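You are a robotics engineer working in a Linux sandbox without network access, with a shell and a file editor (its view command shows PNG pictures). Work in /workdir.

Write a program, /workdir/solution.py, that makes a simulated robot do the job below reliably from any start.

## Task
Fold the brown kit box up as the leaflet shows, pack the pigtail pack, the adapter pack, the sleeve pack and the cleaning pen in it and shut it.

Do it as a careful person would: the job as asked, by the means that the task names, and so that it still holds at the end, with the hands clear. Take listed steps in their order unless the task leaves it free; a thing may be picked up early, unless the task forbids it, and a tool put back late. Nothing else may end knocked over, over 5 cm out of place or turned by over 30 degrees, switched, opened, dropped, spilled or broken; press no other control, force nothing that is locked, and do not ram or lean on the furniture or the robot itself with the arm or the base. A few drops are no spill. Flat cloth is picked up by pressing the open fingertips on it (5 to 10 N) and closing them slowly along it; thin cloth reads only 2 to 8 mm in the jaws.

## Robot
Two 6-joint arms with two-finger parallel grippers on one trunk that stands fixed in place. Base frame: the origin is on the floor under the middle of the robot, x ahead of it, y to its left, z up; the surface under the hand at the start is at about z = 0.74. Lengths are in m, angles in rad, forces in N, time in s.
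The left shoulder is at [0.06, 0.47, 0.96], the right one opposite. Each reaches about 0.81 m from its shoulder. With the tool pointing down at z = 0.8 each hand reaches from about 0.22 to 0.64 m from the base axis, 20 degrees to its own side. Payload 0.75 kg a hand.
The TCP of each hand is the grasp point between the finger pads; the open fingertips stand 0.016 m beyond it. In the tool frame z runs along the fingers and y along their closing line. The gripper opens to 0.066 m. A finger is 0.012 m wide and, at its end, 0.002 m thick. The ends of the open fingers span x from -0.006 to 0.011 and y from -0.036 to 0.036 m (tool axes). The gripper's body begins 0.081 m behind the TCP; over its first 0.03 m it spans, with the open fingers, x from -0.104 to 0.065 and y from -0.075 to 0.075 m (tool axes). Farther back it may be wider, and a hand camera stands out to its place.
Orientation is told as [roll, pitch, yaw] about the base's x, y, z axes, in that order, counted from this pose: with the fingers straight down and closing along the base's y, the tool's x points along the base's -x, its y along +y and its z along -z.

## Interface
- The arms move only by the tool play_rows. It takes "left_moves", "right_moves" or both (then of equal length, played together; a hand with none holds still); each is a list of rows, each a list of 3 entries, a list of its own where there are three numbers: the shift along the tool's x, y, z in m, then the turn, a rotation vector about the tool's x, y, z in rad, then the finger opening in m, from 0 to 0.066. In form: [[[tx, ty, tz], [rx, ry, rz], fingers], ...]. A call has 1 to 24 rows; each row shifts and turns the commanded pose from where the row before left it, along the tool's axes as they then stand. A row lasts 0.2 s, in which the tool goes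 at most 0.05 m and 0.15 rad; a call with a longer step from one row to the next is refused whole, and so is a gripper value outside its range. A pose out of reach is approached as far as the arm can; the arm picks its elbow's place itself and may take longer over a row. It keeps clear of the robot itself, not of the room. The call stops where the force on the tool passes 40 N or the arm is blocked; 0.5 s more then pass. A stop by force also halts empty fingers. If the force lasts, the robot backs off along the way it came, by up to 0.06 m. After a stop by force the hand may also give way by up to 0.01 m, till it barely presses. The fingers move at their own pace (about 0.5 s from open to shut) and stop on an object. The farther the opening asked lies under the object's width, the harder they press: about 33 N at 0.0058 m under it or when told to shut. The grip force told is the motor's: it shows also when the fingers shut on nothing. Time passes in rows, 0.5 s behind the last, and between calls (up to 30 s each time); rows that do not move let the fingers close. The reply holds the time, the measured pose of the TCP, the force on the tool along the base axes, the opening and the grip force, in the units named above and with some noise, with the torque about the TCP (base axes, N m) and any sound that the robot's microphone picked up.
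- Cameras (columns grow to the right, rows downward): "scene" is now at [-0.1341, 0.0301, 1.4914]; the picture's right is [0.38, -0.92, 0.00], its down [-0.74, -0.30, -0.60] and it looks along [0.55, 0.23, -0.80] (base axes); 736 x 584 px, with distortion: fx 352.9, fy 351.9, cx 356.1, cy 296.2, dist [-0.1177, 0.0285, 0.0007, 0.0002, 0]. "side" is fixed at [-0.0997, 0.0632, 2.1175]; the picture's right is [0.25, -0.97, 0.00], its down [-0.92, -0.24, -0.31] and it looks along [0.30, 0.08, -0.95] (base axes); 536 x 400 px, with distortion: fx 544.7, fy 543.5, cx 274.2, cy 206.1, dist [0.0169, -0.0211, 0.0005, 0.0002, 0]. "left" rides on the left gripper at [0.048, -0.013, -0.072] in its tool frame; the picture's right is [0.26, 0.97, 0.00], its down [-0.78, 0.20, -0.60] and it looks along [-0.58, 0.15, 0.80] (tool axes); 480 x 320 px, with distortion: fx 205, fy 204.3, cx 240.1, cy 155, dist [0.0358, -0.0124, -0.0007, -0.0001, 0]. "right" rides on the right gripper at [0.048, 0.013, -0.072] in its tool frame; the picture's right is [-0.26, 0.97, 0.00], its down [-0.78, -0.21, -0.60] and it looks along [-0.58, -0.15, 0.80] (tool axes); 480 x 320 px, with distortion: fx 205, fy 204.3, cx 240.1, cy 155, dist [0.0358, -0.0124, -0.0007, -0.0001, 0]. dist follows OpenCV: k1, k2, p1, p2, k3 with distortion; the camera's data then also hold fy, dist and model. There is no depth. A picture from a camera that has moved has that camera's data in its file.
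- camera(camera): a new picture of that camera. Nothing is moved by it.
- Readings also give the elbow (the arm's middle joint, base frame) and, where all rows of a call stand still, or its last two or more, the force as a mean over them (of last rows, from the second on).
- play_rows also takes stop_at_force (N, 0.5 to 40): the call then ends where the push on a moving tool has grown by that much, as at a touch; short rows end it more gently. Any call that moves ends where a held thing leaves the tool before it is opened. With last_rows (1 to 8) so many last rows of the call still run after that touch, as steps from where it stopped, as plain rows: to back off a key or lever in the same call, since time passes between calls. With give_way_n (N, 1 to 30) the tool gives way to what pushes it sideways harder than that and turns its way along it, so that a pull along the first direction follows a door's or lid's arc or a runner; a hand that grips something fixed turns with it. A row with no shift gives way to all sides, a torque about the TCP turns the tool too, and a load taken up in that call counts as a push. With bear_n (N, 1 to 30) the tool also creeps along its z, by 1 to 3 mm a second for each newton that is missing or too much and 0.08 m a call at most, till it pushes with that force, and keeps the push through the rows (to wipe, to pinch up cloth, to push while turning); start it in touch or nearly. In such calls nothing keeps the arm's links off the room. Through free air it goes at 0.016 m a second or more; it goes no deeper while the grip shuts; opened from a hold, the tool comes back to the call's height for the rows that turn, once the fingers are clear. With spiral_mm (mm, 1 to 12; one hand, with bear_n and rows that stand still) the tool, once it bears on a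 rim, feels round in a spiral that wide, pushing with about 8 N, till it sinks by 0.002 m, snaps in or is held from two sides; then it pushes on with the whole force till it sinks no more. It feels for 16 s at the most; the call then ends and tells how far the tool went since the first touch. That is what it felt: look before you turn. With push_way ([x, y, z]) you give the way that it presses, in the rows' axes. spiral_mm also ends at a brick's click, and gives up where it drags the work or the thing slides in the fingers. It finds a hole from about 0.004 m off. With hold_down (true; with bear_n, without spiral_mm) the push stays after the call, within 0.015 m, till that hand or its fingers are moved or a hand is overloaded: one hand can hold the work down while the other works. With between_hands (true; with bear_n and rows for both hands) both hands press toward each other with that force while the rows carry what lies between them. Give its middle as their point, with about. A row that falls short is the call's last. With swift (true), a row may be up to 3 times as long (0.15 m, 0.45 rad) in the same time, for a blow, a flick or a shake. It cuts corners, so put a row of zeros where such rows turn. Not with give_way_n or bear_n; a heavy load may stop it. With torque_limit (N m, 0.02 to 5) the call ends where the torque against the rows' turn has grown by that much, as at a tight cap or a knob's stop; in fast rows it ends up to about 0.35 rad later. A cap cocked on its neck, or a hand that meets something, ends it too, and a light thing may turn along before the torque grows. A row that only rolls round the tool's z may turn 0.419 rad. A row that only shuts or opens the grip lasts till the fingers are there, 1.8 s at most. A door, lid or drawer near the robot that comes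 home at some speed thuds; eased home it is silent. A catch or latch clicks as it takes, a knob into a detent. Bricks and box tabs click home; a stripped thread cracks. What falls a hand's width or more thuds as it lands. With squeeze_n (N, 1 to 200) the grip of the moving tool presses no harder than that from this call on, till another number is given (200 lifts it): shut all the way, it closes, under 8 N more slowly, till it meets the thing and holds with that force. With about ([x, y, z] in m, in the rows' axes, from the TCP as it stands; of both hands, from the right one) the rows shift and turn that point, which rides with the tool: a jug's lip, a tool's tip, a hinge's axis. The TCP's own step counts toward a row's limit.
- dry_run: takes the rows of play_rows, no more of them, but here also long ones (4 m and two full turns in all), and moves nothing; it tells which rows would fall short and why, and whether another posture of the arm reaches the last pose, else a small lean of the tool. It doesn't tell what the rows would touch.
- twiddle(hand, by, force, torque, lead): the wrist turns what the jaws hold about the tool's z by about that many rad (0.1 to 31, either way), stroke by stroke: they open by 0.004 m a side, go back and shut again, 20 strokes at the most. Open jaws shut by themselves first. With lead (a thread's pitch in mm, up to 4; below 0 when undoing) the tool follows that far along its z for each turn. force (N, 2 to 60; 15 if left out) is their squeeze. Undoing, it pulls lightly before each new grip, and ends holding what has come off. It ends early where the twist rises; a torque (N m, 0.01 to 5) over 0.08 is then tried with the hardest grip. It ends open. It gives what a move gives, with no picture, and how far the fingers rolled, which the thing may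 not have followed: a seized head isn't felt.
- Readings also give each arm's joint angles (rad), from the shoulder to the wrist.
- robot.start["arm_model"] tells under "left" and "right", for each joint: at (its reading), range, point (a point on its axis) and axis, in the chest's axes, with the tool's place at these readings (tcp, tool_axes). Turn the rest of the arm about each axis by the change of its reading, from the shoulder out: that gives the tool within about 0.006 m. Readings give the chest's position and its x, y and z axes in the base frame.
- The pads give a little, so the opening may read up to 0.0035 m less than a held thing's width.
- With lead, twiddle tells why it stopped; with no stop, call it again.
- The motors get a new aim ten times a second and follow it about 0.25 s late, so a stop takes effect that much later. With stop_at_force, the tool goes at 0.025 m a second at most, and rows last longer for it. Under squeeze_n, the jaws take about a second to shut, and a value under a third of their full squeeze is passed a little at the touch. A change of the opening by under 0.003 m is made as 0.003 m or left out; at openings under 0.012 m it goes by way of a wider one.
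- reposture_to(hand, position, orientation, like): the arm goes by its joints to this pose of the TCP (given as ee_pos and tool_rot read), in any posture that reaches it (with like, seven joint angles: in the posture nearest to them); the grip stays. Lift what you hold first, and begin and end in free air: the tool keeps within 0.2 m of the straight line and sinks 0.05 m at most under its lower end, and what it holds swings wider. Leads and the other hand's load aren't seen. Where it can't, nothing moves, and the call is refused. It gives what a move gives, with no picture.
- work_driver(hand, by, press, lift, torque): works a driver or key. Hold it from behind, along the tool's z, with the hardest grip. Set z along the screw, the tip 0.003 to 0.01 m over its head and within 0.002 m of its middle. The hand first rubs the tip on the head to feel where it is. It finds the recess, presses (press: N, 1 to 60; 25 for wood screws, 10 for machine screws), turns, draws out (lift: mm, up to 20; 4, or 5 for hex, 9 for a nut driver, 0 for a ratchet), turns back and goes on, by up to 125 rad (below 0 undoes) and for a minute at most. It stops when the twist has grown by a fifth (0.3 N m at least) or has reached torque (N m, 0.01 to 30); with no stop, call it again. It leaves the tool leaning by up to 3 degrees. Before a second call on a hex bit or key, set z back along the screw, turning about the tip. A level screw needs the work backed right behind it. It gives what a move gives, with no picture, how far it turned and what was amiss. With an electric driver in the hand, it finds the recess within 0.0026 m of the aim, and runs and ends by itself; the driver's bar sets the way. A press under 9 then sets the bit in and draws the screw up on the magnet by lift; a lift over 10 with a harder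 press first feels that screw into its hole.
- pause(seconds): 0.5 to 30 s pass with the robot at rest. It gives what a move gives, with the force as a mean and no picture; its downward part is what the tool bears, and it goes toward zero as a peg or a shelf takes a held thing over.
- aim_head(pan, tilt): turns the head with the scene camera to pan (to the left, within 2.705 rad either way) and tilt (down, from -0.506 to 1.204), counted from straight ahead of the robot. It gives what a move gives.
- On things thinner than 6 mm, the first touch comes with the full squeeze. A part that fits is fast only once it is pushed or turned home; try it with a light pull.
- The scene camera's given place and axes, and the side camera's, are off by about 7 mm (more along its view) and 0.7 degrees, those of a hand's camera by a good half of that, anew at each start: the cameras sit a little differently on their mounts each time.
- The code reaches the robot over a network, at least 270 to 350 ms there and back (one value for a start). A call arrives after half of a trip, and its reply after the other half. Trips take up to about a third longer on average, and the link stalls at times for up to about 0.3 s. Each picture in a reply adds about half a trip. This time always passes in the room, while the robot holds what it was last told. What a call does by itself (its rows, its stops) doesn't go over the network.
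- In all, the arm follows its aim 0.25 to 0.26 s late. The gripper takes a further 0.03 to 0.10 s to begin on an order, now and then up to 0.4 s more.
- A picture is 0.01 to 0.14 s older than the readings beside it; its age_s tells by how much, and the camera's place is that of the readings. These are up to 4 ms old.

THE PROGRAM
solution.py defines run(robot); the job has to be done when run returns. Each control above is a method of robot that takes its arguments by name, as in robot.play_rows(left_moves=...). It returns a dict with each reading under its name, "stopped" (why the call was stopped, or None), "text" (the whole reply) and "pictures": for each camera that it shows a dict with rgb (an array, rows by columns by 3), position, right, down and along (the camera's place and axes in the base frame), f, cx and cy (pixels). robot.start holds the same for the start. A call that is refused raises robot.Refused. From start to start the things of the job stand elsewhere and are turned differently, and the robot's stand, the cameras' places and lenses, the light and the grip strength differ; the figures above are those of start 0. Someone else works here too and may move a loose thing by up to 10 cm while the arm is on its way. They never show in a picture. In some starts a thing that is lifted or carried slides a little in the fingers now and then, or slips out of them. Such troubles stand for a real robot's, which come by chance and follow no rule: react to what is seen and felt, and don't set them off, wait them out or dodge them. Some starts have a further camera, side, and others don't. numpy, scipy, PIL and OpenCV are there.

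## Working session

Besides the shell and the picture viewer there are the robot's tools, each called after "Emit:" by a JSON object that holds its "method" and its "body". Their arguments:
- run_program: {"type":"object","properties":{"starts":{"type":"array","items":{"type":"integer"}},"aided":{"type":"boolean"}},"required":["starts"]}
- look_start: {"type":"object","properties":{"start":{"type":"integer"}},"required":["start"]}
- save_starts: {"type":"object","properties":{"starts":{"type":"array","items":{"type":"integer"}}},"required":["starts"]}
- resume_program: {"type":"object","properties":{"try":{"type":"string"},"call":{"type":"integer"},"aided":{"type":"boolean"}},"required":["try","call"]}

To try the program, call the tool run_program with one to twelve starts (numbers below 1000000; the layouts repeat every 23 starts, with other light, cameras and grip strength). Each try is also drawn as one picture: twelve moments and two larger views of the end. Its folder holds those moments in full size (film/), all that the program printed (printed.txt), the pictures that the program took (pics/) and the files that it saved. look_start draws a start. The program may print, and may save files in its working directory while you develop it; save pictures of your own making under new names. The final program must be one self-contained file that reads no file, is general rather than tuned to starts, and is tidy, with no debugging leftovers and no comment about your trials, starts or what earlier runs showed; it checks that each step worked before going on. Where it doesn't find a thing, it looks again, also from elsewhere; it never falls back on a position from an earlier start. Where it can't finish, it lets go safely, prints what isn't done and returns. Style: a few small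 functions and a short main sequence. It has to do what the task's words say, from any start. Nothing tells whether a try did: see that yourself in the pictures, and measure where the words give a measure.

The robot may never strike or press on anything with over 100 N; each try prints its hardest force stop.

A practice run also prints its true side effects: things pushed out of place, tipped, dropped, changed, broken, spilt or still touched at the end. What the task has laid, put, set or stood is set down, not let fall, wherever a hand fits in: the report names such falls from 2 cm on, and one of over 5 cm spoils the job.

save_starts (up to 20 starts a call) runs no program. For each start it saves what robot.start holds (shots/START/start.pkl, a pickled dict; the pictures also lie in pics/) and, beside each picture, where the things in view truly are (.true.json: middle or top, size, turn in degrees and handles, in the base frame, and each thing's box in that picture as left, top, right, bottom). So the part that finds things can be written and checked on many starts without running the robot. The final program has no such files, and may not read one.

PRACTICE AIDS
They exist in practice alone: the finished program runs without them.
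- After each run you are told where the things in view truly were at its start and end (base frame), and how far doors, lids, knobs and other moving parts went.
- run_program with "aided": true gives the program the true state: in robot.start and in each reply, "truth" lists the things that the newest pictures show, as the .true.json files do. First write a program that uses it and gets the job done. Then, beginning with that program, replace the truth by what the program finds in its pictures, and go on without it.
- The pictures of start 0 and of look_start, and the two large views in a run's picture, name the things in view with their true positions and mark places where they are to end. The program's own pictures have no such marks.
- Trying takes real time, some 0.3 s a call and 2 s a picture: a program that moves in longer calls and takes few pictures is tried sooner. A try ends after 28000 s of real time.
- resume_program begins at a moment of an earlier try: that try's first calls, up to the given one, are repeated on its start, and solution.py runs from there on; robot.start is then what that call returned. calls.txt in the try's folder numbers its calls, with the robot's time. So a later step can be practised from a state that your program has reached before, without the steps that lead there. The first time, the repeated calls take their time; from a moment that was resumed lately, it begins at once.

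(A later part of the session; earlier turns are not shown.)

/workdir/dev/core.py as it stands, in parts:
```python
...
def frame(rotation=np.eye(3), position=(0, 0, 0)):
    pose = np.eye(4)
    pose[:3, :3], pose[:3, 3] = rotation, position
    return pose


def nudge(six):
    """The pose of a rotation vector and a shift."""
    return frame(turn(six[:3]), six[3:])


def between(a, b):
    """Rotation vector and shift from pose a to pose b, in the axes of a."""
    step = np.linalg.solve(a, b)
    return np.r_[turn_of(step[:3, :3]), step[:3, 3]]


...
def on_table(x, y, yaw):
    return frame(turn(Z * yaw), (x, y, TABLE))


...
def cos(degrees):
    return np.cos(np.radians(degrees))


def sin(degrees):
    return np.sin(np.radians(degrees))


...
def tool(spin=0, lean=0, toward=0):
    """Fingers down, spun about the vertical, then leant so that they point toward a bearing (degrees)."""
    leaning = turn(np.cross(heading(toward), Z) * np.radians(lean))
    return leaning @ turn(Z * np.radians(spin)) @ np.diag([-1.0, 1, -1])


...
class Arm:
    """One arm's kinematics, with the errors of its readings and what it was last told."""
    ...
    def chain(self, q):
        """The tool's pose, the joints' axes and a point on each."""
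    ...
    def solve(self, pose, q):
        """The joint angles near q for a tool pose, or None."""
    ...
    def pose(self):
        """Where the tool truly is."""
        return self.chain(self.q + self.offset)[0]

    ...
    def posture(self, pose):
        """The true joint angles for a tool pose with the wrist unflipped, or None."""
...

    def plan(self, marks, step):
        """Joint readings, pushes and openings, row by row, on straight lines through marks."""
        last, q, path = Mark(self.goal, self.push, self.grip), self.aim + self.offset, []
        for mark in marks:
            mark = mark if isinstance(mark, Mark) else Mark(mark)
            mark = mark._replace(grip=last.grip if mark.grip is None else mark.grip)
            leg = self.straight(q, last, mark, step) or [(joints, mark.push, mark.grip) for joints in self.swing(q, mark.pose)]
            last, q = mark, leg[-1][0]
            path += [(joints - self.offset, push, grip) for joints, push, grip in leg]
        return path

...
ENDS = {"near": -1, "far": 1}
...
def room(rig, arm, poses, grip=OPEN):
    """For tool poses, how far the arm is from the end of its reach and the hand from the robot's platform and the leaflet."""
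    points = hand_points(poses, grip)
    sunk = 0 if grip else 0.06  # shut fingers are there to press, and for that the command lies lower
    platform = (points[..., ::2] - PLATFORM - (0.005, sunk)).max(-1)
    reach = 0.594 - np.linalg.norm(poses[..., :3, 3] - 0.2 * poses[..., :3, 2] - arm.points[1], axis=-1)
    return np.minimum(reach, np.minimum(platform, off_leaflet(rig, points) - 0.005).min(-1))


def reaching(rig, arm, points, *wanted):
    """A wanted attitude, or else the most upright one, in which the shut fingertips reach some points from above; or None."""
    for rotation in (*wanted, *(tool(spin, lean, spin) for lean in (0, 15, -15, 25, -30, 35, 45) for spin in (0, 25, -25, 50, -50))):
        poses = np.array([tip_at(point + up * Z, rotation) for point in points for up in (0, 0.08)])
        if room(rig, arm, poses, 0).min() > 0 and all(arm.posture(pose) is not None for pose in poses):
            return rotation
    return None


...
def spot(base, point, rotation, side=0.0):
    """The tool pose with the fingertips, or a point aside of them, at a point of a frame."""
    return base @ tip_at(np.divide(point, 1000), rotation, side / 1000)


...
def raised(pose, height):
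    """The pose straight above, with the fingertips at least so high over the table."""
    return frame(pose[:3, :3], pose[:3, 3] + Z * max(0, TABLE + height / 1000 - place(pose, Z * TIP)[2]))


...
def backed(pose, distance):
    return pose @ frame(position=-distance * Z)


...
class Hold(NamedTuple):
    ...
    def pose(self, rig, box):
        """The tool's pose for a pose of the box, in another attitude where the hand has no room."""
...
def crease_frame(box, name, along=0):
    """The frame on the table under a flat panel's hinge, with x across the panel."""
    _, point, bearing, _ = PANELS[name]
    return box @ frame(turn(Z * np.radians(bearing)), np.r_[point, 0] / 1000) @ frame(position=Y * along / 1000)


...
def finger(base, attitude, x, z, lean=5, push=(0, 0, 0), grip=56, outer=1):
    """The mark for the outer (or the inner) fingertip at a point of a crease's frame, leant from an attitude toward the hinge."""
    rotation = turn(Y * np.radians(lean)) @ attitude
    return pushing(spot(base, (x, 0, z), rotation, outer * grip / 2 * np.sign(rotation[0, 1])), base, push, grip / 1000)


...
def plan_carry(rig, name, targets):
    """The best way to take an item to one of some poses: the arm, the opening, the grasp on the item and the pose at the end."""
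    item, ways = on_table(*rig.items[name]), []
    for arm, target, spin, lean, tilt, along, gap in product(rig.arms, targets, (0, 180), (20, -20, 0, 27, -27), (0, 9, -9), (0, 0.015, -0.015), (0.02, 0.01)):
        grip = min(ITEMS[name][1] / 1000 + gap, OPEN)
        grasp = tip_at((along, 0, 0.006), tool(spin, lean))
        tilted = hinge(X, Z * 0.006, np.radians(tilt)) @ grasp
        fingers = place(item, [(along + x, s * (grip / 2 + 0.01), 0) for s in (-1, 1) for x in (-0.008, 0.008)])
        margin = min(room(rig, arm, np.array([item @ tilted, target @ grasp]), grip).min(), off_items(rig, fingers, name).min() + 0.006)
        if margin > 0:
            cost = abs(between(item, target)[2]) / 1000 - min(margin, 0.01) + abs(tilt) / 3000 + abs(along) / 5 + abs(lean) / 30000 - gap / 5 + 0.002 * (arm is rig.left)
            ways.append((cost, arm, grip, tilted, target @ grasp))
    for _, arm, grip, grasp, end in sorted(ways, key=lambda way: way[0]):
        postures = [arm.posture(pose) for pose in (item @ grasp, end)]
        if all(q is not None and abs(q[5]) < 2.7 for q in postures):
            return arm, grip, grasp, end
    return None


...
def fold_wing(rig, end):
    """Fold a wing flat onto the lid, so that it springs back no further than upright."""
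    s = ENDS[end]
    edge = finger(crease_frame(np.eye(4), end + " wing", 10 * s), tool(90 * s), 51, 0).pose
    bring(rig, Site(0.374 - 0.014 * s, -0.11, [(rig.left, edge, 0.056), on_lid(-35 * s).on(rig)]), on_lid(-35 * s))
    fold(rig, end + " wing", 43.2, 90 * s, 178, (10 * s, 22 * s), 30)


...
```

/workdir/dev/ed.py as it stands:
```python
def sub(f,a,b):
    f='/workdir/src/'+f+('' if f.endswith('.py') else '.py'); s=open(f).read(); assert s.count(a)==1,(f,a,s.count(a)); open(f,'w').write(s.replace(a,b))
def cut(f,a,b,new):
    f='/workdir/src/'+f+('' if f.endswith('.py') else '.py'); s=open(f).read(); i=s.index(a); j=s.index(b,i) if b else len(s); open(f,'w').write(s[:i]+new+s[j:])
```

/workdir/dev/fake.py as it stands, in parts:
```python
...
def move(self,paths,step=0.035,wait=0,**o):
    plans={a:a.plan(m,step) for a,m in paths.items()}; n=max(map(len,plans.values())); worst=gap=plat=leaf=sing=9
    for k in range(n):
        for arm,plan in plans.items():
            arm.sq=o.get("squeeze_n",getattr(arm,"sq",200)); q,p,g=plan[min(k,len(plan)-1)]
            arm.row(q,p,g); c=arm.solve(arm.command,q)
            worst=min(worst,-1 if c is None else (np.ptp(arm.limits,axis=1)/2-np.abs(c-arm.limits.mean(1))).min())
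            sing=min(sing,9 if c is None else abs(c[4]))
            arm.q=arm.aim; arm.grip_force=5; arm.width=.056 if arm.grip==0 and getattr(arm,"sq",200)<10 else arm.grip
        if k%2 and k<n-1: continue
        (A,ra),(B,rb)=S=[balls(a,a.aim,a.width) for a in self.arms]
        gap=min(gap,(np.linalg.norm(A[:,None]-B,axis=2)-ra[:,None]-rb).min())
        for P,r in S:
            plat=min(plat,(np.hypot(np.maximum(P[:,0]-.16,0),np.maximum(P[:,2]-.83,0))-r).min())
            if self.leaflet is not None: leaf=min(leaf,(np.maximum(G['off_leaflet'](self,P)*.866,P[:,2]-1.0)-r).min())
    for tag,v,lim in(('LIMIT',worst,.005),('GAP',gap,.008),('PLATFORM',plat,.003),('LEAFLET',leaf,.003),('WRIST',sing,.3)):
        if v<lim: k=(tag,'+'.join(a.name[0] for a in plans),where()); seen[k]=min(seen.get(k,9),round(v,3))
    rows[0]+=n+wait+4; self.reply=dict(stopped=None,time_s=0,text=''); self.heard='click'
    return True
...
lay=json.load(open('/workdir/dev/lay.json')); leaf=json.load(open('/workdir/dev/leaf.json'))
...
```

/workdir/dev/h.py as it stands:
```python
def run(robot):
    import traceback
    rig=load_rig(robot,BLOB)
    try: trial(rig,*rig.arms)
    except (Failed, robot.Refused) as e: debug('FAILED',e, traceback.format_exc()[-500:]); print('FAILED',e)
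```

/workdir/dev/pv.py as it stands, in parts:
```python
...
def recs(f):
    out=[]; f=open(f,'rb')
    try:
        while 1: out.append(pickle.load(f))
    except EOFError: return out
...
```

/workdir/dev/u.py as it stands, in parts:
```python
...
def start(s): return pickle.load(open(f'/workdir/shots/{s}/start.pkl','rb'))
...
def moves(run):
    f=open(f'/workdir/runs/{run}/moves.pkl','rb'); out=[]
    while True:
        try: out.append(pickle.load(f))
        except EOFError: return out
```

```bash
cd /workdir; cat > dev/t13.py <<'E'
import sys; sys.path.insert(0,'/workdir/dev')
import u, numpy as np, core as C
from functools import partial
L=C.Arm('left',u.start(1)); print(L.limits.T.round(2), L.axes.round(2))
def path(box,end,roll,leans=(8,8),angle=178,width=43.2):
    s=C.ENDS[end]; base=C.crease_frame(box,end+' wing',22*s); spin=90*s
    mark=partial(C.finger,base,C.tool(spin,roll,-spin)); out=[]
    P=[C.finger(C.crease_frame(box,end+' wing',10*s),C.tool(spin),52,12).pose,mark(width+10,3,8).pose]
    for a in (0,45,90,135,178):
        r=width-min(.3*a,11); P.append(mark(r*C.cos(a),max(3,r*C.sin(a)),8).pose)
    q=L.posture(P[0])
    for a,b in zip(P,P[1:]):
        for t in np.linspace(0,1,8):
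            q=L.solve(a@C.nudge(C.between(a,b)*t),q); out.append(q)
    return np.array(out)
for end,x in (('far',.36),('near',.388)):
  for y in (-.11,-.05):
    for roll in (30,20,-30):
        try:
            Q=path(C.on_table(x,y,0),end,roll); print(end,y,roll,'min',Q.min(0).round(2),'max',Q.max(0).round(2))
        except Exception as e: print(end,y,roll,e)
E
python3 dev/t13.py; grep -n "FAILED" runs/113*93*/log.txt | head
```

```text
[[-3.05 -1.82  0.03 -3.05 -1.83 -3.05]
 [ 3.05  1.22  3.11  3.05  2.2   3.05]] [[ 0.    0.   -1.  ]
 [ 0.79  0.62  0.  ]
 [ 0.79  0.62  0.  ]
 [-0.61  0.78  0.13]
 [ 0.79  0.62 -0.  ]
 [ 0.01 -0.01  1.  ]]
far -0.11 30 min [0.44 0.59 1.14 0.06 0.7  1.44] max [0.65 0.89 1.85 0.87 1.18 2.19]
far -0.11 20 min [0.5  0.6  1.14 0.06 0.74 1.77] max [0.65 0.89 1.77 0.56 1.18 2.19]
far -0.11 -30 unsupported operand type(s) for -: 'NoneType' and 'float'
far -0.05 30 min [0.32 0.54 1.36 0.05 0.72 1.28] max [0.55 0.78 1.97 0.88 1.08 2.1 ]
far -0.05 20 min [0.38 0.53 1.36 0.05 0.73 1.61] max [0.55 0.78 1.9  0.58 1.08 2.1 ]
far -0.05 -30 min [ 0.55  0.78  0.9  -0.31  1.08  2.1 ] max [0.8  1.08 1.36 0.05 1.61 2.44]
near -0.11 30 min [ 0.64  0.36  1.98 -0.12  0.17  0.41] max [1.02 0.5  2.38 2.   0.65 2.69]
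near -0.11 20 min [ 0.72  0.36  1.98 -0.12  0.15  1.7 ] max [1.02 0.49 2.29 0.78 0.65 2.69]
near -0.11 -30 min [ 0.99  0.47  1.38 -0.4   0.65  2.69] max [ 1.15  0.85  1.98 -0.12  1.36  2.93]
near -0.05 30 min [ 0.48  0.3   2.18 -0.13  0.19  0.21] max [0.93 0.45 2.52 2.02 0.54 2.61]
near -0.05 20 min [ 0.58  0.28  2.18 -0.13  0.16  0.98] max [0.93 0.42 2.45 1.35 0.54 2.61]
near -0.05 -30 min [ 0.92  0.36  1.64 -0.45  0.54  2.61] max [ 1.09  0.72  2.18 -0.13  1.21  2.95]
389:FAILED fold the near wing the left hand was stopped: None   work(rig, arm, [mark(width + 10, 3, leans[0]), mark(width, 2, leans[0], (0, 0, -2))] + arc[:upright], 8, wait=1)
412:FAILED fold the near wing the left hand was stopped: None   work(rig, arm, [mark(width + 10, 3, leans[0]), mark(width, 2, leans[0], (0, 0, -2))] + arc[:upright], 8, wait=1)
```

```bash
cd /workdir; sed -n 380,392p runs/113*93*/log.txt | cut -c1-260; python3 - <<'E'
import sys; sys.path.insert(0,'/workdir/dev')
from pv import *
d=glob.glob('/workdir/runs/113*93*')[0]
for m in recs(d+'/moves.pkl'):
    if "can't take" in m['text']: print(m['t'], m['text'][:400]); print(m['arms']['left']['q'].round(2)); 
E
cd dev; python3 - <<'E'
from ed import *
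sub('75_close',"(10 * s, 22 * s), 30)","(10 * s, 22 * s), 21 + 9 * s)")
E
cd ..; ./mk.py; python3 dev/fake.py 5
```

```text
1241 lifted gf 0.1 [0.378 -0.110 2] Lw=3 [-43  -5  38] [12 -2 32] F [ 1  0 -6] w56.0 
located [ 0.382 -0.109] 2.5 {} [(122, 1523)] [0.378 -0.110 2]
station 0.388 -0.11 [ 0.388 -0.11 ] 2.0 0.004
station 0.388 -0.11 [ 0.388 -0.11 ] 2.0 0.004
located [ 0.382 -0.109] 2.6 {} [(123, 1589)] [0.378 -0.110 2]
1257 seated gf 10.0 shift -0.5 [0.380 -0.111 2] Lw=-0 [-16   1   6] [43  0  1] F [20 -9 12] w59.2 
1261 lifted gf 5.1 [0.380 -0.111 2] Lw=35 [-23   0  32] [34 -1 27] F [11 -4 -6] w57.6 
1264 set [0.380 -0.111 2] Lw=13 [-11  -2  14] [45 -2  9] F [ 3 -5  3] w56.0 
   STOP 1266.6 None left hand out of reach, approached as far as the arm can: row 4 (row 4: the arm can't take that pose from this posture; short by 0.005 m and 0.017 rad)
FAILED fold the near wing the left hand was stopped: None   work(rig, arm, [mark(width + 10, 3, leans[0]), mark(width, 2, leans[0], (0, 0, -2))] + arc[:upright], 8, wait=1)
    ~~~~^^^^^^^^^^^^^^^^^^^^^^^^^^^^^^^^^^^^^^^^^^^^^^^^^^^^^^^^^^^^^^^^^^^^^^^^^^^^^^^^^^^^^^^^^^^^^^^^^^^^^^^^^^^^
  File "solution.py", line 998, in work
    raise Failed(f"the {arm.name} hand was stopped: {rig.reply['stopped']}")
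1266.6 time_s: 1266.6
left_ee_pos: [0.274, 0.1667, 0.7675]
left_tool_rot: [-0.145, 0.384, 1.656]
left_force: [3.3, -4.4, -4.7]
left_ft_torque: [-0.01, 0.13, -0.13]
left_grip_width: 0.056
left_grip_force: 0.0
left_joint angles: [0.915, 0.358, 0.0, 2.328, 0.99, 0.094, 1.627]
left_elbow: [0.1581, 0.3432, 1.22]
left hand out of reach, approached as far as the arm can: row 4 (row 4: the arm can't take that po
[0.91 0.36 2.33 0.98 0.1  1.64]
1319.2 time_s: 1319.2
left_ee_pos: [0.274, 0.1674, 0.766]
left_tool_rot: [-0.136, 0.382, 1.663]
left_force: [3.9, -4.3, -4.4]
left_ft_torque: [-0.01, 0.12, -0.14]
left_grip_width: 0.056
left_grip_force: 0.1
left_joint angles: [0.909, 0.363, 0.0, 2.325, 0.995, 0.103, 1.623]
left_elbow: [0.16, 0.342, 1.2189]
left hand out of reach, approached as far as the arm can: row 4 (row 4: the arm can't take that pos
[0.91 0.36 2.33 0.98 0.1  1.63]
layout 5 about 714 s cleR pigR adaR sleR (7 s)
    0.281 WRIST r+l slide<bring<place_blank
    0.293 WRIST r let_go<hop<hold<bring<raise_side
    0.279 WRIST l push_over<pushed<fold<fold_wing
```

```bash
cd /workdir; sed -i "s/('GAP',gap,.008)/('GAP',gap,float(os.environ.get('GAP',.008)))/" dev/fake.py; for r in 0 12 30; do sed -i "s/(10 \* s, 22 \* s), .*)$/(10 * s, 22 * s), $r)/" src/75_close.py; ./mk.py; echo roll $r; GAP=0.05 python3 dev/fake.py -v 5 | grep -E "wing"; done
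```

```text
roll 0
    0.042 GAP l stroke:1154<lift:1172<fold:1212<fold_wing:1658
    0.031 GAP l stroke:1158<lift:1172<fold:1212<fold_wing:1658
    0.031 GAP l stroke:1161<lift:1172<fold:1212<fold_wing:1658
    0.019 GAP l push_over:1192<pushed:1206<fold:1214<fold_wing:1658
    0.012 GAP l push_over:1196<pushed:1206<fold:1214<fold_wing:1658
    0.012 GAP l push_over:1199<pushed:1206<fold:1214<fold_wing:1658
    0.046 GAP l aside:1037<fold:1216<fold_wing:1658
    0.047 GAP l hop:1018<lift:1171<fold:1212<fold_wing:1658
    0.029 GAP r swing_lid:1724<shut:1772
    0.017 GAP r swing_lid:1725<shut:1772
    0.017 GAP l swing_lid:1727<shut:1772
roll 12
    0.042 GAP l stroke:1154<lift:1172<fold:1212<fold_wing:1658
    0.031 GAP l stroke:1158<lift:1172<fold:1212<fold_wing:1658
    0.031 GAP l stroke:1161<lift:1172<fold:1212<fold_wing:1658
    0.041 GAP l push_over:1192<pushed:1206<fold:1214<fold_wing:1658
    0.032 GAP l push_over:1196<pushed:1206<fold:1214<fold_wing:1658
    0.032 GAP l push_over:1199<pushed:1206<fold:1214<fold_wing:1658
    0.047 GAP l hop:1018<lift:1171<fold:1212<fold_wing:1658
    0.279 WRIST l push_over:1192<pushed:1206<fold:1214<fold_wing:1658
    0.029 GAP r swing_lid:1724<shut:1772
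    0.017 GAP r swing_lid:1725<shut:1772
    0.017 GAP l swing_lid:1727<shut:1772
roll 30
    0.042 GAP l stroke:1154<lift:1172<fold:1212<fold_wing:1658
    0.031 GAP l stroke:1158<lift:1172<fold:1212<fold_wing:1658
    0.031 GAP l stroke:1161<lift:1172<fold:1212<fold_wing:1658
    0.047 GAP l hop:1018<lift:1171<fold:1212<fold_wing:1658
    0.173 WRIST l push_over:1192<pushed:1206<fold:1214<fold_wing:1658
    0.289 WRIST l push_over:1199<pushed:1206<fold:1214<fold_wing:1658
    0.029 GAP r swing_lid:1724<shut:1772
    0.017 GAP r swing_lid:1725<shut:1772
    0.017 GAP l swing_lid:1727<shut:1772
```

```bash
cd /workdir; sed -i "s/(10 \* s, 22 \* s), .*)$/(10 * s, 22 * s), 12)/" src/75_close.py; cd dev; python3 - <<'E'
from ed import *
sub('58_room',"""        if room(rig, arm, poses, 0).min() > 0 and all(arm.posture(pose) is not None for pose in poses):""","""        if room(rig, arm, poses, 0).min() > 0 and all(map(arm.at_ease, poses)):""")
sub('20_arm','''    def plan(self, marks, step):''','''    def at_ease(self, pose):
        """Whether a pose is reached with the wrist neither stretched out nor rolled to its end."""
        q = self.posture(pose)
        return q is not None and q[4] > 0.25 and abs(q[5]) < 2.7

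    def plan(self, marks, step):''')
sub('70_pack','''    for _, arm, grip, grasp, end in sorted(ways, key=lambda way: way[0]):
        postures = [arm.posture(pose) for pose in (item @ grasp, end)]
        if all(q is not None and abs(q[5]) < 2.7 for q in postures):
''','''    for _, arm, grip, grasp, end in sorted(ways, key=lambda way: way[0]):
        if arm.at_ease(item @ grasp) and arm.at_ease(end):
''')
E
cd ..; ./mk.py; (python3 dev/fake.py 0 1 2 3 5 6 7 8 9 10 11 > /tmp/fa.txt 2>&1 &  python3 dev/fake.py 12 13 14 15 16 17 18 19 20 21 22 > /tmp/fb.txt 2>&1; wait); cat /tmp/fa.txt /tmp/fb.txt | grep -v "0.2[5-9].* WRIST\|0.3 WRIST"
```

```text
layout 0 about 778 s pigR sleR adaR cleR sleR adaR pigR (13 s)
layout 1 about 720 s adaR cleL sleR pigR (7 s)
layout 2 about 711 s cleR sleR adaR pigR (7 s)
layout 3 about 713 s cleR sleR adaR pigR (7 s)
layout 5 about 714 s cleR pigR adaR sleR (7 s)
layout 6 about 773 s adaR sleR draw-pig pigR cleR sleR adaR (11 s)
layout 7 about 728 s cleR sleR pigR cleR adaR (9 s)
layout 8 about 716 s adaR cleR pigR sleR (7 s)
layout 9 about 732 s adaR draw-cle cleR pigR sleR (7 s)
layout 10 about 754 s cleR draw-ada adaL pigR cleR sleR (10 s)
layout 11 about 710 s adaR cleR pigR sleR (7 s)
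layout 12 about 712 s pigR adaR cleR sleR (7 s)
layout 13 about 788 s draw-pig draw-pig pigR cleR cleR pigR sleR adaR (12 s)
    0.225 WRIST r slide<bring<place_blank
layout 14 about 712 s pigR sleR adaR cleR (7 s)
FAILED make room the right hand does not reach [0.267 0.02  0.866]
layout 15 about 3 s (2 s)
layout 16 about 734 s draw-cle cleR pigR adaR sleR (8 s)
layout 17 about 770 s adaR cleR cleR adaR sleR pigR (12 s)
layout 18 about 760 s adaR sleR sleR pigR adaR cleR (11 s)
layout 19 about 715 s adaR cleR pigR sleR (7 s)
layout 20 about 767 s adaR cleR sleR adaR cleR pigR (12 s)
layout 21 about 750 s pigR adaR cleR sleR (7 s)
    -0.0 GAP l hop<lift<fold<raise_side
    -0.014 GAP l stroke<lift<fold<raise_side
    0.001 GAP l push_over<pushed<fold<raise_side
layout 22 about 773 s draw-pig pigR adaR sleR adaR pigR cleR (12 s)
```

```bash
cd /workdir; python3 dev/fake.py -v 15 | head; python3 dev/fake.py -v 21 | grep -v WRIST | uniq | head -40; python3 -c "
import json; l=json.load(open('dev/lay.json')); f=json.load(open('dev/leaf.json'))
for k in l: print(k,l[k]['brown kit box'],f[k])"
```

```text
station 0.345 0.195 [0.345 0.195] 0.0 0.061
items {'pig': array([ 0.578, -0.051, -1.379]), 'ada': array([ 0.428, -0.15 , -1.658]), 'sle': array([ 0.339, -0.141, -1.117]), 'cle': array([ 0.248, -0.008,  1.379])}
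blocking [(np.float64(-0.027), 'cleaning pen')] [('cleaning pen', array([ 0.5 , -0.15]))]
FAILED make room the right hand does not reach [0.267 0.02  0.866]
layout 15 about 3 s (2 s)
station 0.345 0.195 [0.345 0.195] 0.0 0.037
items {'pig': array([ 0.627, -0.14 , -2.182]), 'ada': array([ 0.491, -0.155, -0.471]), 'sle': array([ 0.238, -0.246,  0.07 ]), 'cle': array([ 0.375, -0.203,  2.635])}
blocking [] []
   pressed right 16 10.0 [-0.5  0.   0.3]
station 0.345 0.195 [0.345 0.195] 0.0 0.037
   pressed left 14 9.0 [0.1 0.  0.6]
station 0.345 0.195 [0.345 0.195] 0.0 0.037
   pressed right 20 12.0 [-0.5  0.   0.3]
station 0.345 0.195 [0.345 0.195] 0.0 0.037
station 0.399 0.195 [0.404 0.195] 10.0 0.01
   pressed left 14 9.0 [0.1 0.  0.6]
station 0.399 0.195 [0.404 0.195] 10.0 0.01
   pressed right 16 10.0 [-0.5  0.   0.3]
station 0.36 0.195 [0.36  0.195] 0.0 0.007
   pressed left 14 9.0 [0.1 0.  0.6]
station 0.36 0.195 [0.36  0.195] 0.0 0.007
   pressed left 20 12.0 [0.1 0.  0.6]
station 0.36 0.19 [0.36 0.19] 0.0 0.046
   pressed left 20 12.0 [0.1 0.  0.6]
station 0.36 0.19 [0.36 0.19] 0.0 0.046
   squeezed -2 0.010000000000000002 5
station 0.34 0.07 [0.335 0.07 ] 0.0 0.009
   pressed left 14 9.0 [0.1 0.  0.6]
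station 0.34 0.07 [0.335 0.07 ] 0.0 0.009
items {'pig': array([ 0.627, -0.14 , -2.182]), 'ada': array([ 0.491, -0.155, -0.471]), 'sle': array([ 0.238, -0.246,  0.07 ]), 'cle': array([ 0.375, -0.203,  2.635])}
station 0.34 0.07 [0.335 0.07 ] 0.0 0.009
   pressed left 14 9.0 [0.1 0.  0.6]
station 0.36 -0.11 [ 0.36 -0.11] 0.0 0.074
   pressed right 20 12.0 [-0.5  0.   0.3]
station 0.36 -0.11 [ 0.36 -0.11] 0.0 0.074
   pressed right 20 12.0 [-0.5  0.   0.3]
station 0.36 -0.11 [ 0.36 -0.11] 0.0 0.049
   pressed right 20 12.0 [-0.5  0.   0.3]
station 0.388 -0.11 [ 0.388 -0.11 ] 0.0 0.009
   pressed right 15 9.5 [-0.5  0.   0.3]
station 0.375 -0.11 [ 0.375 -0.11 ] 0.0 0.049
   pressed right 9 6.5 [-0.5  0.   0.3]
layout 21 about 750 s pigR adaR cleR sleR (7 s)
    -0.0 GAP l hop:1023<lift:1176<fold:1217<raise_side:1246
    -0.014 GAP l stroke:1159<lift:1177<fold:1217<raise_side:1246
0 [0.378, 0.22, -21.0] [0.59, 0.139, 0.015]
1 [0.419, 0.138, -15.0] [0.691, 0.172, -0.06]
2 [0.36, 0.152, 7.0] [0.642, 0.12, 0.33]
3 [0.367, 0.068, 31.0] [0.688, 0.154, -0.18]
4 [0.272, 0.097, 32.0] [0.38, 0.345, 0.96]
5 [0.323, 0.05, -24.0] [0.609, -0.008, 0.18]
6 [0.318, 0.203, 25.0] [0.609, 0.221, -0.18]
7 [0.398, 0.134, 4.0] [0.65, 0.24, -0.12]
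8 [0.283, 0.143, 4.0] [0.595, 0.09, -0.225]
9 [0.345, 0.05, 16.0] [0.587, 0.128, 0.105]
10 [0.395, 0.222, 4.0] [0.684, 0.21, 0.015]
11 [0.401, 0.119, -13.0] [0.66, 0.18, 0]
12 [0.375, 0.16, 11.0] [0.53, 0.15, 0.06]
13 [0.249, 0.192, -2.0] [0.559, 0.124, 0.015]
14 [0.359, 0.162, 22.0] [0.564, 0.229, 0.135]
15 [0.378, 0.188, 29.0] [0.62, 0.217, 0.075]
16 [0.315, 0.001, 33.0] [0.56, 0.12, 0.1]
17 [0.394, 0.193, 7.0] [0.6, 0.25, 0.1]
18 [0.326, 0.26, -12.0] [0.597, 0.274, 0.345]
19 [0.372, 0.156, 9.0] [0.658, 0.267, -0.075]
20 [0.302, 0.184, 17.0] [0.545, 0.266, -0.15]
21 [0.351, 0.104, 30.0] [0.549, 0.21, 0.18]
22 [0.314, 0.131, -14.0] [0.545, 0.349, -0.015]
```

```bash
cd /workdir/dev; python3 - <<'E'
from ed import *
sub('58_room',"""        if room(rig, arm, poses, 0).min() > 0 and all(map(arm.at_ease, poses)):""","""        if room(rig, arm, poses, 0).min() > 0 and all(arm.posture(pose) is not None for pose in poses):""")
sub('20_arm',"q[4] > 0.25 and abs(q[5]) < 2.7","q[4] > 0.2 and abs(q[5]) < 2.7")
sub('70_pack','''        if arm.at_ease(item @ grasp) and arm.at_ease(end):
''','''        if all(map(arm.at_ease, (raised(backed(item @ grasp, 0.075), 110), item @ grasp, raised(end, 85), end))):
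''')
E
cd ..; ./mk.py; (python3 dev/fake.py 0 1 2 3 5 6 7 8 9 10 11 > /tmp/fa.txt 2>&1 &  python3 dev/fake.py 12 13 14 15 16 17 18 19 20 21 22 > /tmp/fb.txt 2>&1; wait); cat /tmp/fa.txt /tmp/fb.txt | grep -v "0.2[5-9].* WRIST\|0.3 WRIST"
```

```text
layout 0 about 778 s pigR sleR adaR cleR sleR adaR pigR (13 s)
layout 1 about 720 s adaR cleL sleR pigR (7 s)
    0.149 WRIST r hop<hold<bring<place_blank
    0.128 WRIST r press<hold<bring<place_blank
    0.141 WRIST r+l slide<bring<place_blank
layout 2 about 711 s cleR sleR adaR pigR (7 s)
layout 3 about 713 s cleR sleR adaR pigR (7 s)
    0.246 WRIST l press<hold<bring<place_blank
layout 5 about 714 s cleR pigR adaR sleR (7 s)
layout 6 about 773 s adaR sleR draw-pig pigR cleR sleR adaR (11 s)
layout 7 about 728 s cleR sleR pigR cleR adaR (9 s)
layout 8 about 716 s adaR cleR pigR sleR (7 s)
layout 9 about 732 s adaR draw-cle cleR pigR sleR (7 s)
layout 10 about 754 s cleR draw-ada adaL pigR cleR sleR (9 s)
layout 11 about 706 s adaR cleR pigR sleR (7 s)
    0.182 WRIST r hop<hold<bring<place_blank
    0.158 WRIST r press<hold<bring<place_blank
    0.17 WRIST r+l slide<bring<place_blank
    0.228 WRIST r pick<carry<carry2<move_item<pack_one<pack
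    0.228 WRIST r set_grip<pick<carry<carry2<move_item<pack_one<pack
layout 12 about 712 s pigR adaR cleR sleR (7 s)
layout 13 about 788 s draw-pig draw-pig pigR cleR cleR pigR sleR adaR (12 s)
    0.225 WRIST r slide<bring<place_blank
layout 14 about 712 s pigR sleR adaR cleR (7 s)
layout 15 about 753 s cleR draw-pig pigR sleR cleR adaR (10 s)
layout 16 about 734 s draw-cle cleR pigR adaR sleR (7 s)
    0.241 WRIST l hop<hold<bring<place_blank
    0.2 WRIST l press<hold<bring<place_blank
    0.236 WRIST r+l slide<bring<place_blank
layout 17 about 770 s adaR cleR cleR adaR sleR pigR (11 s)
layout 18 about 760 s adaR sleR sleR pigR adaR cleR (11 s)
layout 19 about 715 s adaR cleR pigR sleR (7 s)
layout 20 about 767 s adaR cleR sleR adaR cleR pigR (11 s)
layout 21 about 750 s pigR adaR cleR sleR (7 s)
    0.221 WRIST l press<hold<bring<place_blank
    0.22 WRIST r+l slide<bring<place_blank
    -0.0 GAP l hop<lift<fold<raise_side
    -0.014 GAP l stroke<lift<fold<raise_side
    0.001 GAP l push_over<pushed<fold<raise_side
layout 22 about 773 s draw-pig pigR adaR sleR adaR pigR cleR (11 s)
```

```bash
cd /workdir; cat > dev/t14.py <<'E'
import sys,json; sys.path.insert(0,'/workdir/dev')
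import u, numpy as np, core as C
class R: pass
rig=R(); rig.left,rig.right=C.Arm('left',u.start(21)),C.Arm('right',u.start(21)); rig.leaflet=C.on_table(*json.load(open('/workdir/dev/leaf.json'))['21'])
how=C.FLOOR_FRONT
for x in (.345,.375,.404):
  for yaw in (-15,-10,0,10,20):
    box=C.on_table(x,.195,np.radians(yaw)); P=C.spot(box,how.point,how.rotation); o=[]
    for up in (0,.08):
        p=C.frame(position=up*C.Z)@P; q=rig.right.solve(p,rig.right.posture(C.spot(C.on_table(.345,.195,0),how.point,how.rotation)))
        o+=[None if q is None else q.round(2),C.room(rig,rig.right,p[None],0).round(3)]
    print(x,yaw,*o)
E
python3 dev/t14.py
```

```text
0.345 -15 [ 1.15  0.93  1.27 -0.04  0.28  1.62] [0.052] [ 1.15  0.77  1.27 -0.03  0.43  1.61] [0.052]
0.345 -10 [1.12 0.93 1.26 0.22 0.3  1.28] [0.063] [1.12 0.78 1.26 0.15 0.45 1.36] [0.063]
0.345 0 [1.05 0.96 1.19 0.55 0.41 0.78] [0.062] [1.05 0.81 1.19 0.41 0.54 0.94] [0.062]
0.345 10 [1.   1.03 1.06 0.66 0.58 0.52] [0.044] [1.   0.88 1.06 0.55 0.7  0.66] [0.045]
0.345 20 [0.95 1.13 0.84 0.67 0.79 0.38] [0.02] [0.95 0.99 0.85 0.6  0.9  0.49] [0.02]
0.375 -15 [1.1  0.97 1.18 0.06 0.33 1.48] [0.061] [1.1  0.82 1.19 0.04 0.48 1.51] [0.061]
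0.375 -10 [1.07 0.98 1.16 0.27 0.36 1.19] [0.058] [1.07 0.83 1.17 0.2  0.5  1.28] [0.058]
0.375 0 [1.01 1.02 1.08 0.53 0.48 0.77] [0.046] [1.01 0.87 1.08 0.42 0.61 0.9 ] [0.047]
0.375 10 [0.95 1.09 0.92 0.62 0.66 0.54] [0.027] [0.95 0.95 0.92 0.53 0.78 0.66] [0.028]
0.375 20 [0.91 1.24 0.62 0.62 0.9  0.43] [0.002] [0.91 1.1  0.63 0.57 1.01 0.53] [0.002]
0.404 -15 [1.06 1.01 1.08 0.13 0.38 1.38] [0.047] [1.06 0.87 1.09 0.1  0.53 1.42] [0.047]
0.404 -10 [1.02 1.03 1.06 0.3  0.42 1.13] [0.043] [1.02 0.88 1.06 0.23 0.56 1.21] [0.044]
0.404 0 [0.96 1.08 0.95 0.51 0.56 0.78] [0.03] [0.96 0.94 0.95 0.42 0.68 0.89] [0.031]
0.404 10 [0.91 1.18 0.73 0.58 0.76 0.58] [0.01] [0.91 1.04 0.74 0.51 0.88 0.68] [0.01]
0.404 20 None [-0.016] None [-0.016]
```

```bash
cd /workdir; cp dev/fake.py /tmp/fake2.py; sed -i "s/^        if v<lim: k=/        if v<lim and tag=='GAP': print(where(),[(G['between'](self.box,a.goal)*[57,57,57,1e3,1e3,1e3]).round() for a in self.arms],[a.aim.round(2) for a in self.arms],G['between'](np.eye(4),self.box))\n        if v<lim: k=/" /tmp/fake2.py; python3 /tmp/fake2.py 21 | head
```

```text
hop<lift<fold<raise_side [array([-124.,  124.,   -5., -127.,  -20.,   31.]), array([-50., 137.,  16.,  -7., -78.,  20.])] [array([ 1.  ,  0.47,  1.98, -0.13,  0.66,  2.85]), array([ 1.06,  1.1 ,  0.87, -0.2 ,  0.57,  0.33])] [0.     0.     0.1745 0.404  0.195  0.74  ]
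stroke<lift<fold<raise_side [array([-124.,  124.,   -5., -118.,  -20.,   19.]), array([-50., 137.,  16.,  -7., -78.,  20.])] [array([ 0.98,  0.51,  1.97, -0.13,  0.64,  2.83]), array([ 1.06,  1.1 ,  0.87, -0.2 ,  0.57,  0.33])] [0.     0.     0.1745 0.404  0.195  0.74  ]
stroke<lift<fold<raise_side [array([-124.,  124.,   -5., -103.,  -20.,   56.]), array([-50., 137.,  16.,  -7., -78.,  20.])] [array([ 0.94,  0.43,  1.93, -0.12,  0.74,  2.77]), array([ 1.06,  1.1 ,  0.87, -0.2 ,  0.57,  0.33])] [0.     0.     0.1745 0.404  0.195  0.74  ]
stroke<lift<fold<raise_side [array([-124.,  124.,   -5., -127.,  -20.,   31.]), array([-50., 137.,  16.,  -7., -78.,  20.])] [array([ 1.  ,  0.47,  1.98, -0.13,  0.66,  2.85]), array([ 1.06,  1.1 ,  0.87, -0.2 ,  0.57,  0.33])] [0.     0.     0.1745 0.404  0.195  0.74  ]
push_over<pushed<fold<raise_side [array([-122.,  122.,   -9.,  -50.,   20.,   61.]), array([-50., 137.,  16.,  -7., -78.,  20.])] [array([ 0.79,  0.39,  1.99, -0.18,  0.69,  2.67]), array([ 1.06,  1.1 ,  0.87, -0.2 ,  0.57,  0.33])] [0.     0.     0.1745 0.404  0.195  0.74  ]
layout 21 about 750 s pigR adaR cleR sleR (7 s)
    0.255 WRIST l hop<hold<bring<place_blank
    0.221 WRIST l press<hold<bring<place_blank
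    0.22 WRIST r+l slide<bring<place_blank
    0.292 WRIST r let_go<hop<hold<bring<raise_side
```

```bash
cd /workdir; cat >> dev/t14.py <<'E'
box=C.on_table(.404,.195,np.radians(10)); A=rig.right
for up in (0,.08):
    p=C.frame(position=up*C.Z)@C.spot(box,how.point,how.rotation); print(A.posture(p),[A.solve(p,np.r_[A.rest[:3],0,1.2,s]) for s in (0,2,-2)], C.room(rig,A,p[None],0))
print(C.between(box,how.pose(rig,box)),C.between(box,C.spot(box,how.point,how.rotation)))
E
python3 dev/t14.py | tail -3
```

```text
None [array([0.9121, 1.1829, 0.7334, 0.5794, 0.7606, 0.5794]), array([0.9121, 1.1829, 0.7333, 0.5794, 0.7606, 0.5795]), array([0.9121, 1.1829, 0.7332, 0.5794, 0.7606, 0.5795])] [0.01]
[0.9121 1.0431 0.7387 0.5139 0.8755 0.6751] [array([0.9121, 1.0431, 0.7387, 0.5139, 0.8755, 0.6751]), array([0.9121, 1.043 , 0.7389, 0.5139, 0.8754, 0.675 ]), array([0.9121, 1.0431, 0.7387, 0.5139, 0.8755, 0.6751])] [0.0105]
[-0.8735  2.3998  0.2754 -0.0075 -0.0783  0.0199] [ 0.2543  2.9068  1.0009 -0.0018 -0.0823  0.0194]
```

```bash
cd /workdir; cat > /tmp/t.py <<'E'
import sys,json; sys.path.insert(0,'/workdir/dev')
import u, numpy as np, core as C
A=C.Arm('right',u.start(21))
for q2 in (1.16,1.18):
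  for q3 in np.arange(.3,1.5,.15):
    p=A.chain(np.array([0.5,q2,q3,0,1,0]))[0]; w=p[:3,3]-.2*p[:3,2]-A.points[1]; print(q2,round(q3,2),'z %.3f dist %.3f'%(w[2],np.linalg.norm(w)))
print(A.points[1])
E
python3 /tmp/t.py
```

```text
1.16 0.3 z 0.099 dist 0.605
1.16 0.45 z 0.054 dist 0.601
1.16 0.6 z 0.009 dist 0.593
1.16 0.75 z -0.034 dist 0.583
1.16 0.9 z -0.076 dist 0.569
1.16 1.05 z -0.113 dist 0.551
1.16 1.2 z -0.147 dist 0.531
1.16 1.35 z -0.177 dist 0.508
1.18 0.3 z 0.087 dist 0.605
1.18 0.45 z 0.042 dist 0.601
1.18 0.6 z -0.003 dist 0.593
1.18 0.75 z -0.046 dist 0.583
1.18 0.9 z -0.087 dist 0.569
1.18 1.05 z -0.124 dist 0.551
1.18 1.2 z -0.158 dist 0.531
1.18 1.35 z -0.186 dist 0.508
[ 0.06 -0.47  0.96]
```

```bash
cd /workdir/dev; python3 - <<'E'
from ed import *
sub('58_room',"""    reach = 0.594 - np.linalg.norm(poses[..., :3, 3] - 0.2 * poses[..., :3, 2] - arm.points[1], axis=-1)
""","""    wrist = poses[..., :3, 3] - 0.2 * poses[..., :3, 2] - arm.points[1]
    reach = 0.594 + np.minimum(wrist[..., 2], 0) / 3 - np.linalg.norm(wrist, axis=-1)
""")
E
cd ..; ./mk.py; (python3 dev/fake.py 0 1 2 3 5 6 7 8 9 10 11 > /tmp/fa.txt 2>&1 &  python3 dev/fake.py 12 13 14 15 16 17 18 19 20 21 22 > /tmp/fb.txt 2>&1; wait); cat /tmp/fa.txt /tmp/fb.txt | grep -v "WRIST"; for l in 12 20 21 22; do python3 dev/fake.py -v $l | grep station | uniq | head -5; done
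```

```text
layout 0 about 778 s pigR sleR adaR cleR sleR adaR pigR (12 s)
layout 1 about 719 s adaR cleL sleR pigR (6 s)
layout 2 about 713 s cleR sleR adaR pigR (6 s)
layout 3 about 713 s cleR sleR adaR pigR (6 s)
layout 5 about 714 s cleR pigR adaR sleR (6 s)
layout 6 about 773 s adaR sleR draw-pig pigR cleR sleR adaR (10 s)
layout 7 about 727 s cleR sleR pigR cleR adaR (9 s)
layout 8 about 716 s adaR cleR pigR sleR (7 s)
layout 9 about 732 s adaR draw-cle cleR pigR sleR (8 s)
layout 10 about 754 s cleR draw-ada adaL pigR cleR sleR (10 s)
layout 11 about 705 s adaR cleR pigR sleR (7 s)
layout 12 about 711 s pigR adaR cleR sleR (7 s)
layout 13 about 787 s draw-pig draw-pig pigR cleR cleR pigR sleR adaR (11 s)
layout 14 about 712 s pigR sleR adaR cleR (6 s)
layout 15 about 753 s cleR draw-pig pigR sleR cleR adaR (9 s)
layout 16 about 735 s draw-cle cleR pigR adaR sleR (7 s)
layout 17 about 767 s adaR cleR cleR adaR sleR pigR (10 s)
layout 18 about 759 s adaR sleR sleR pigR adaR cleR (11 s)
layout 19 about 715 s adaR cleR pigR sleR (7 s)
layout 20 about 767 s adaR cleR sleR adaR cleR pigR (12 s)
layout 21 about 747 s pigR adaR cleR sleR (7 s)
layout 22 about 773 s draw-pig pigR adaR sleR adaR pigR cleR (12 s)
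station 0.345 0.195 [0.345 0.195] 0.0 0.016
station 0.399 0.195 [0.404 0.195] 0.0 0.011
station 0.36 0.195 [0.35  0.195] 0.0 0.007
station 0.36 0.19 [0.36 0.19] 0.0 0.046
station 0.34 0.07 [0.34 0.06] 0.0 0.013
station 0.345 0.195 [0.345 0.195] 0.0 0.027
station 0.399 0.195 [0.404 0.195] 0.0 0.011
station 0.36 0.195 [0.345 0.225] 0.0 0.004
station 0.36 0.19 [0.36 0.19] 0.0 0.046
station 0.34 0.07 [0.34 0.06] 0.0 0.013
station 0.345 0.195 [0.345 0.195] 0.0 0.037
station 0.399 0.195 [0.399 0.185] 5.0 0.005
station 0.36 0.195 [0.36  0.195] 0.0 0.007
station 0.36 0.19 [0.36 0.19] 0.0 0.046
station 0.34 0.07 [0.34 0.06] 0.0 0.013
station 0.345 0.195 [0.345 0.195] 0.0 0.032
station 0.399 0.195 [0.404 0.195] 0.0 0.011
station 0.36 0.195 [0.36  0.195] 0.0 0.007
station 0.36 0.19 [0.36 0.19] 0.0 0.046
station 0.34 0.07 [0.34 0.06] 0.0 0.013
```

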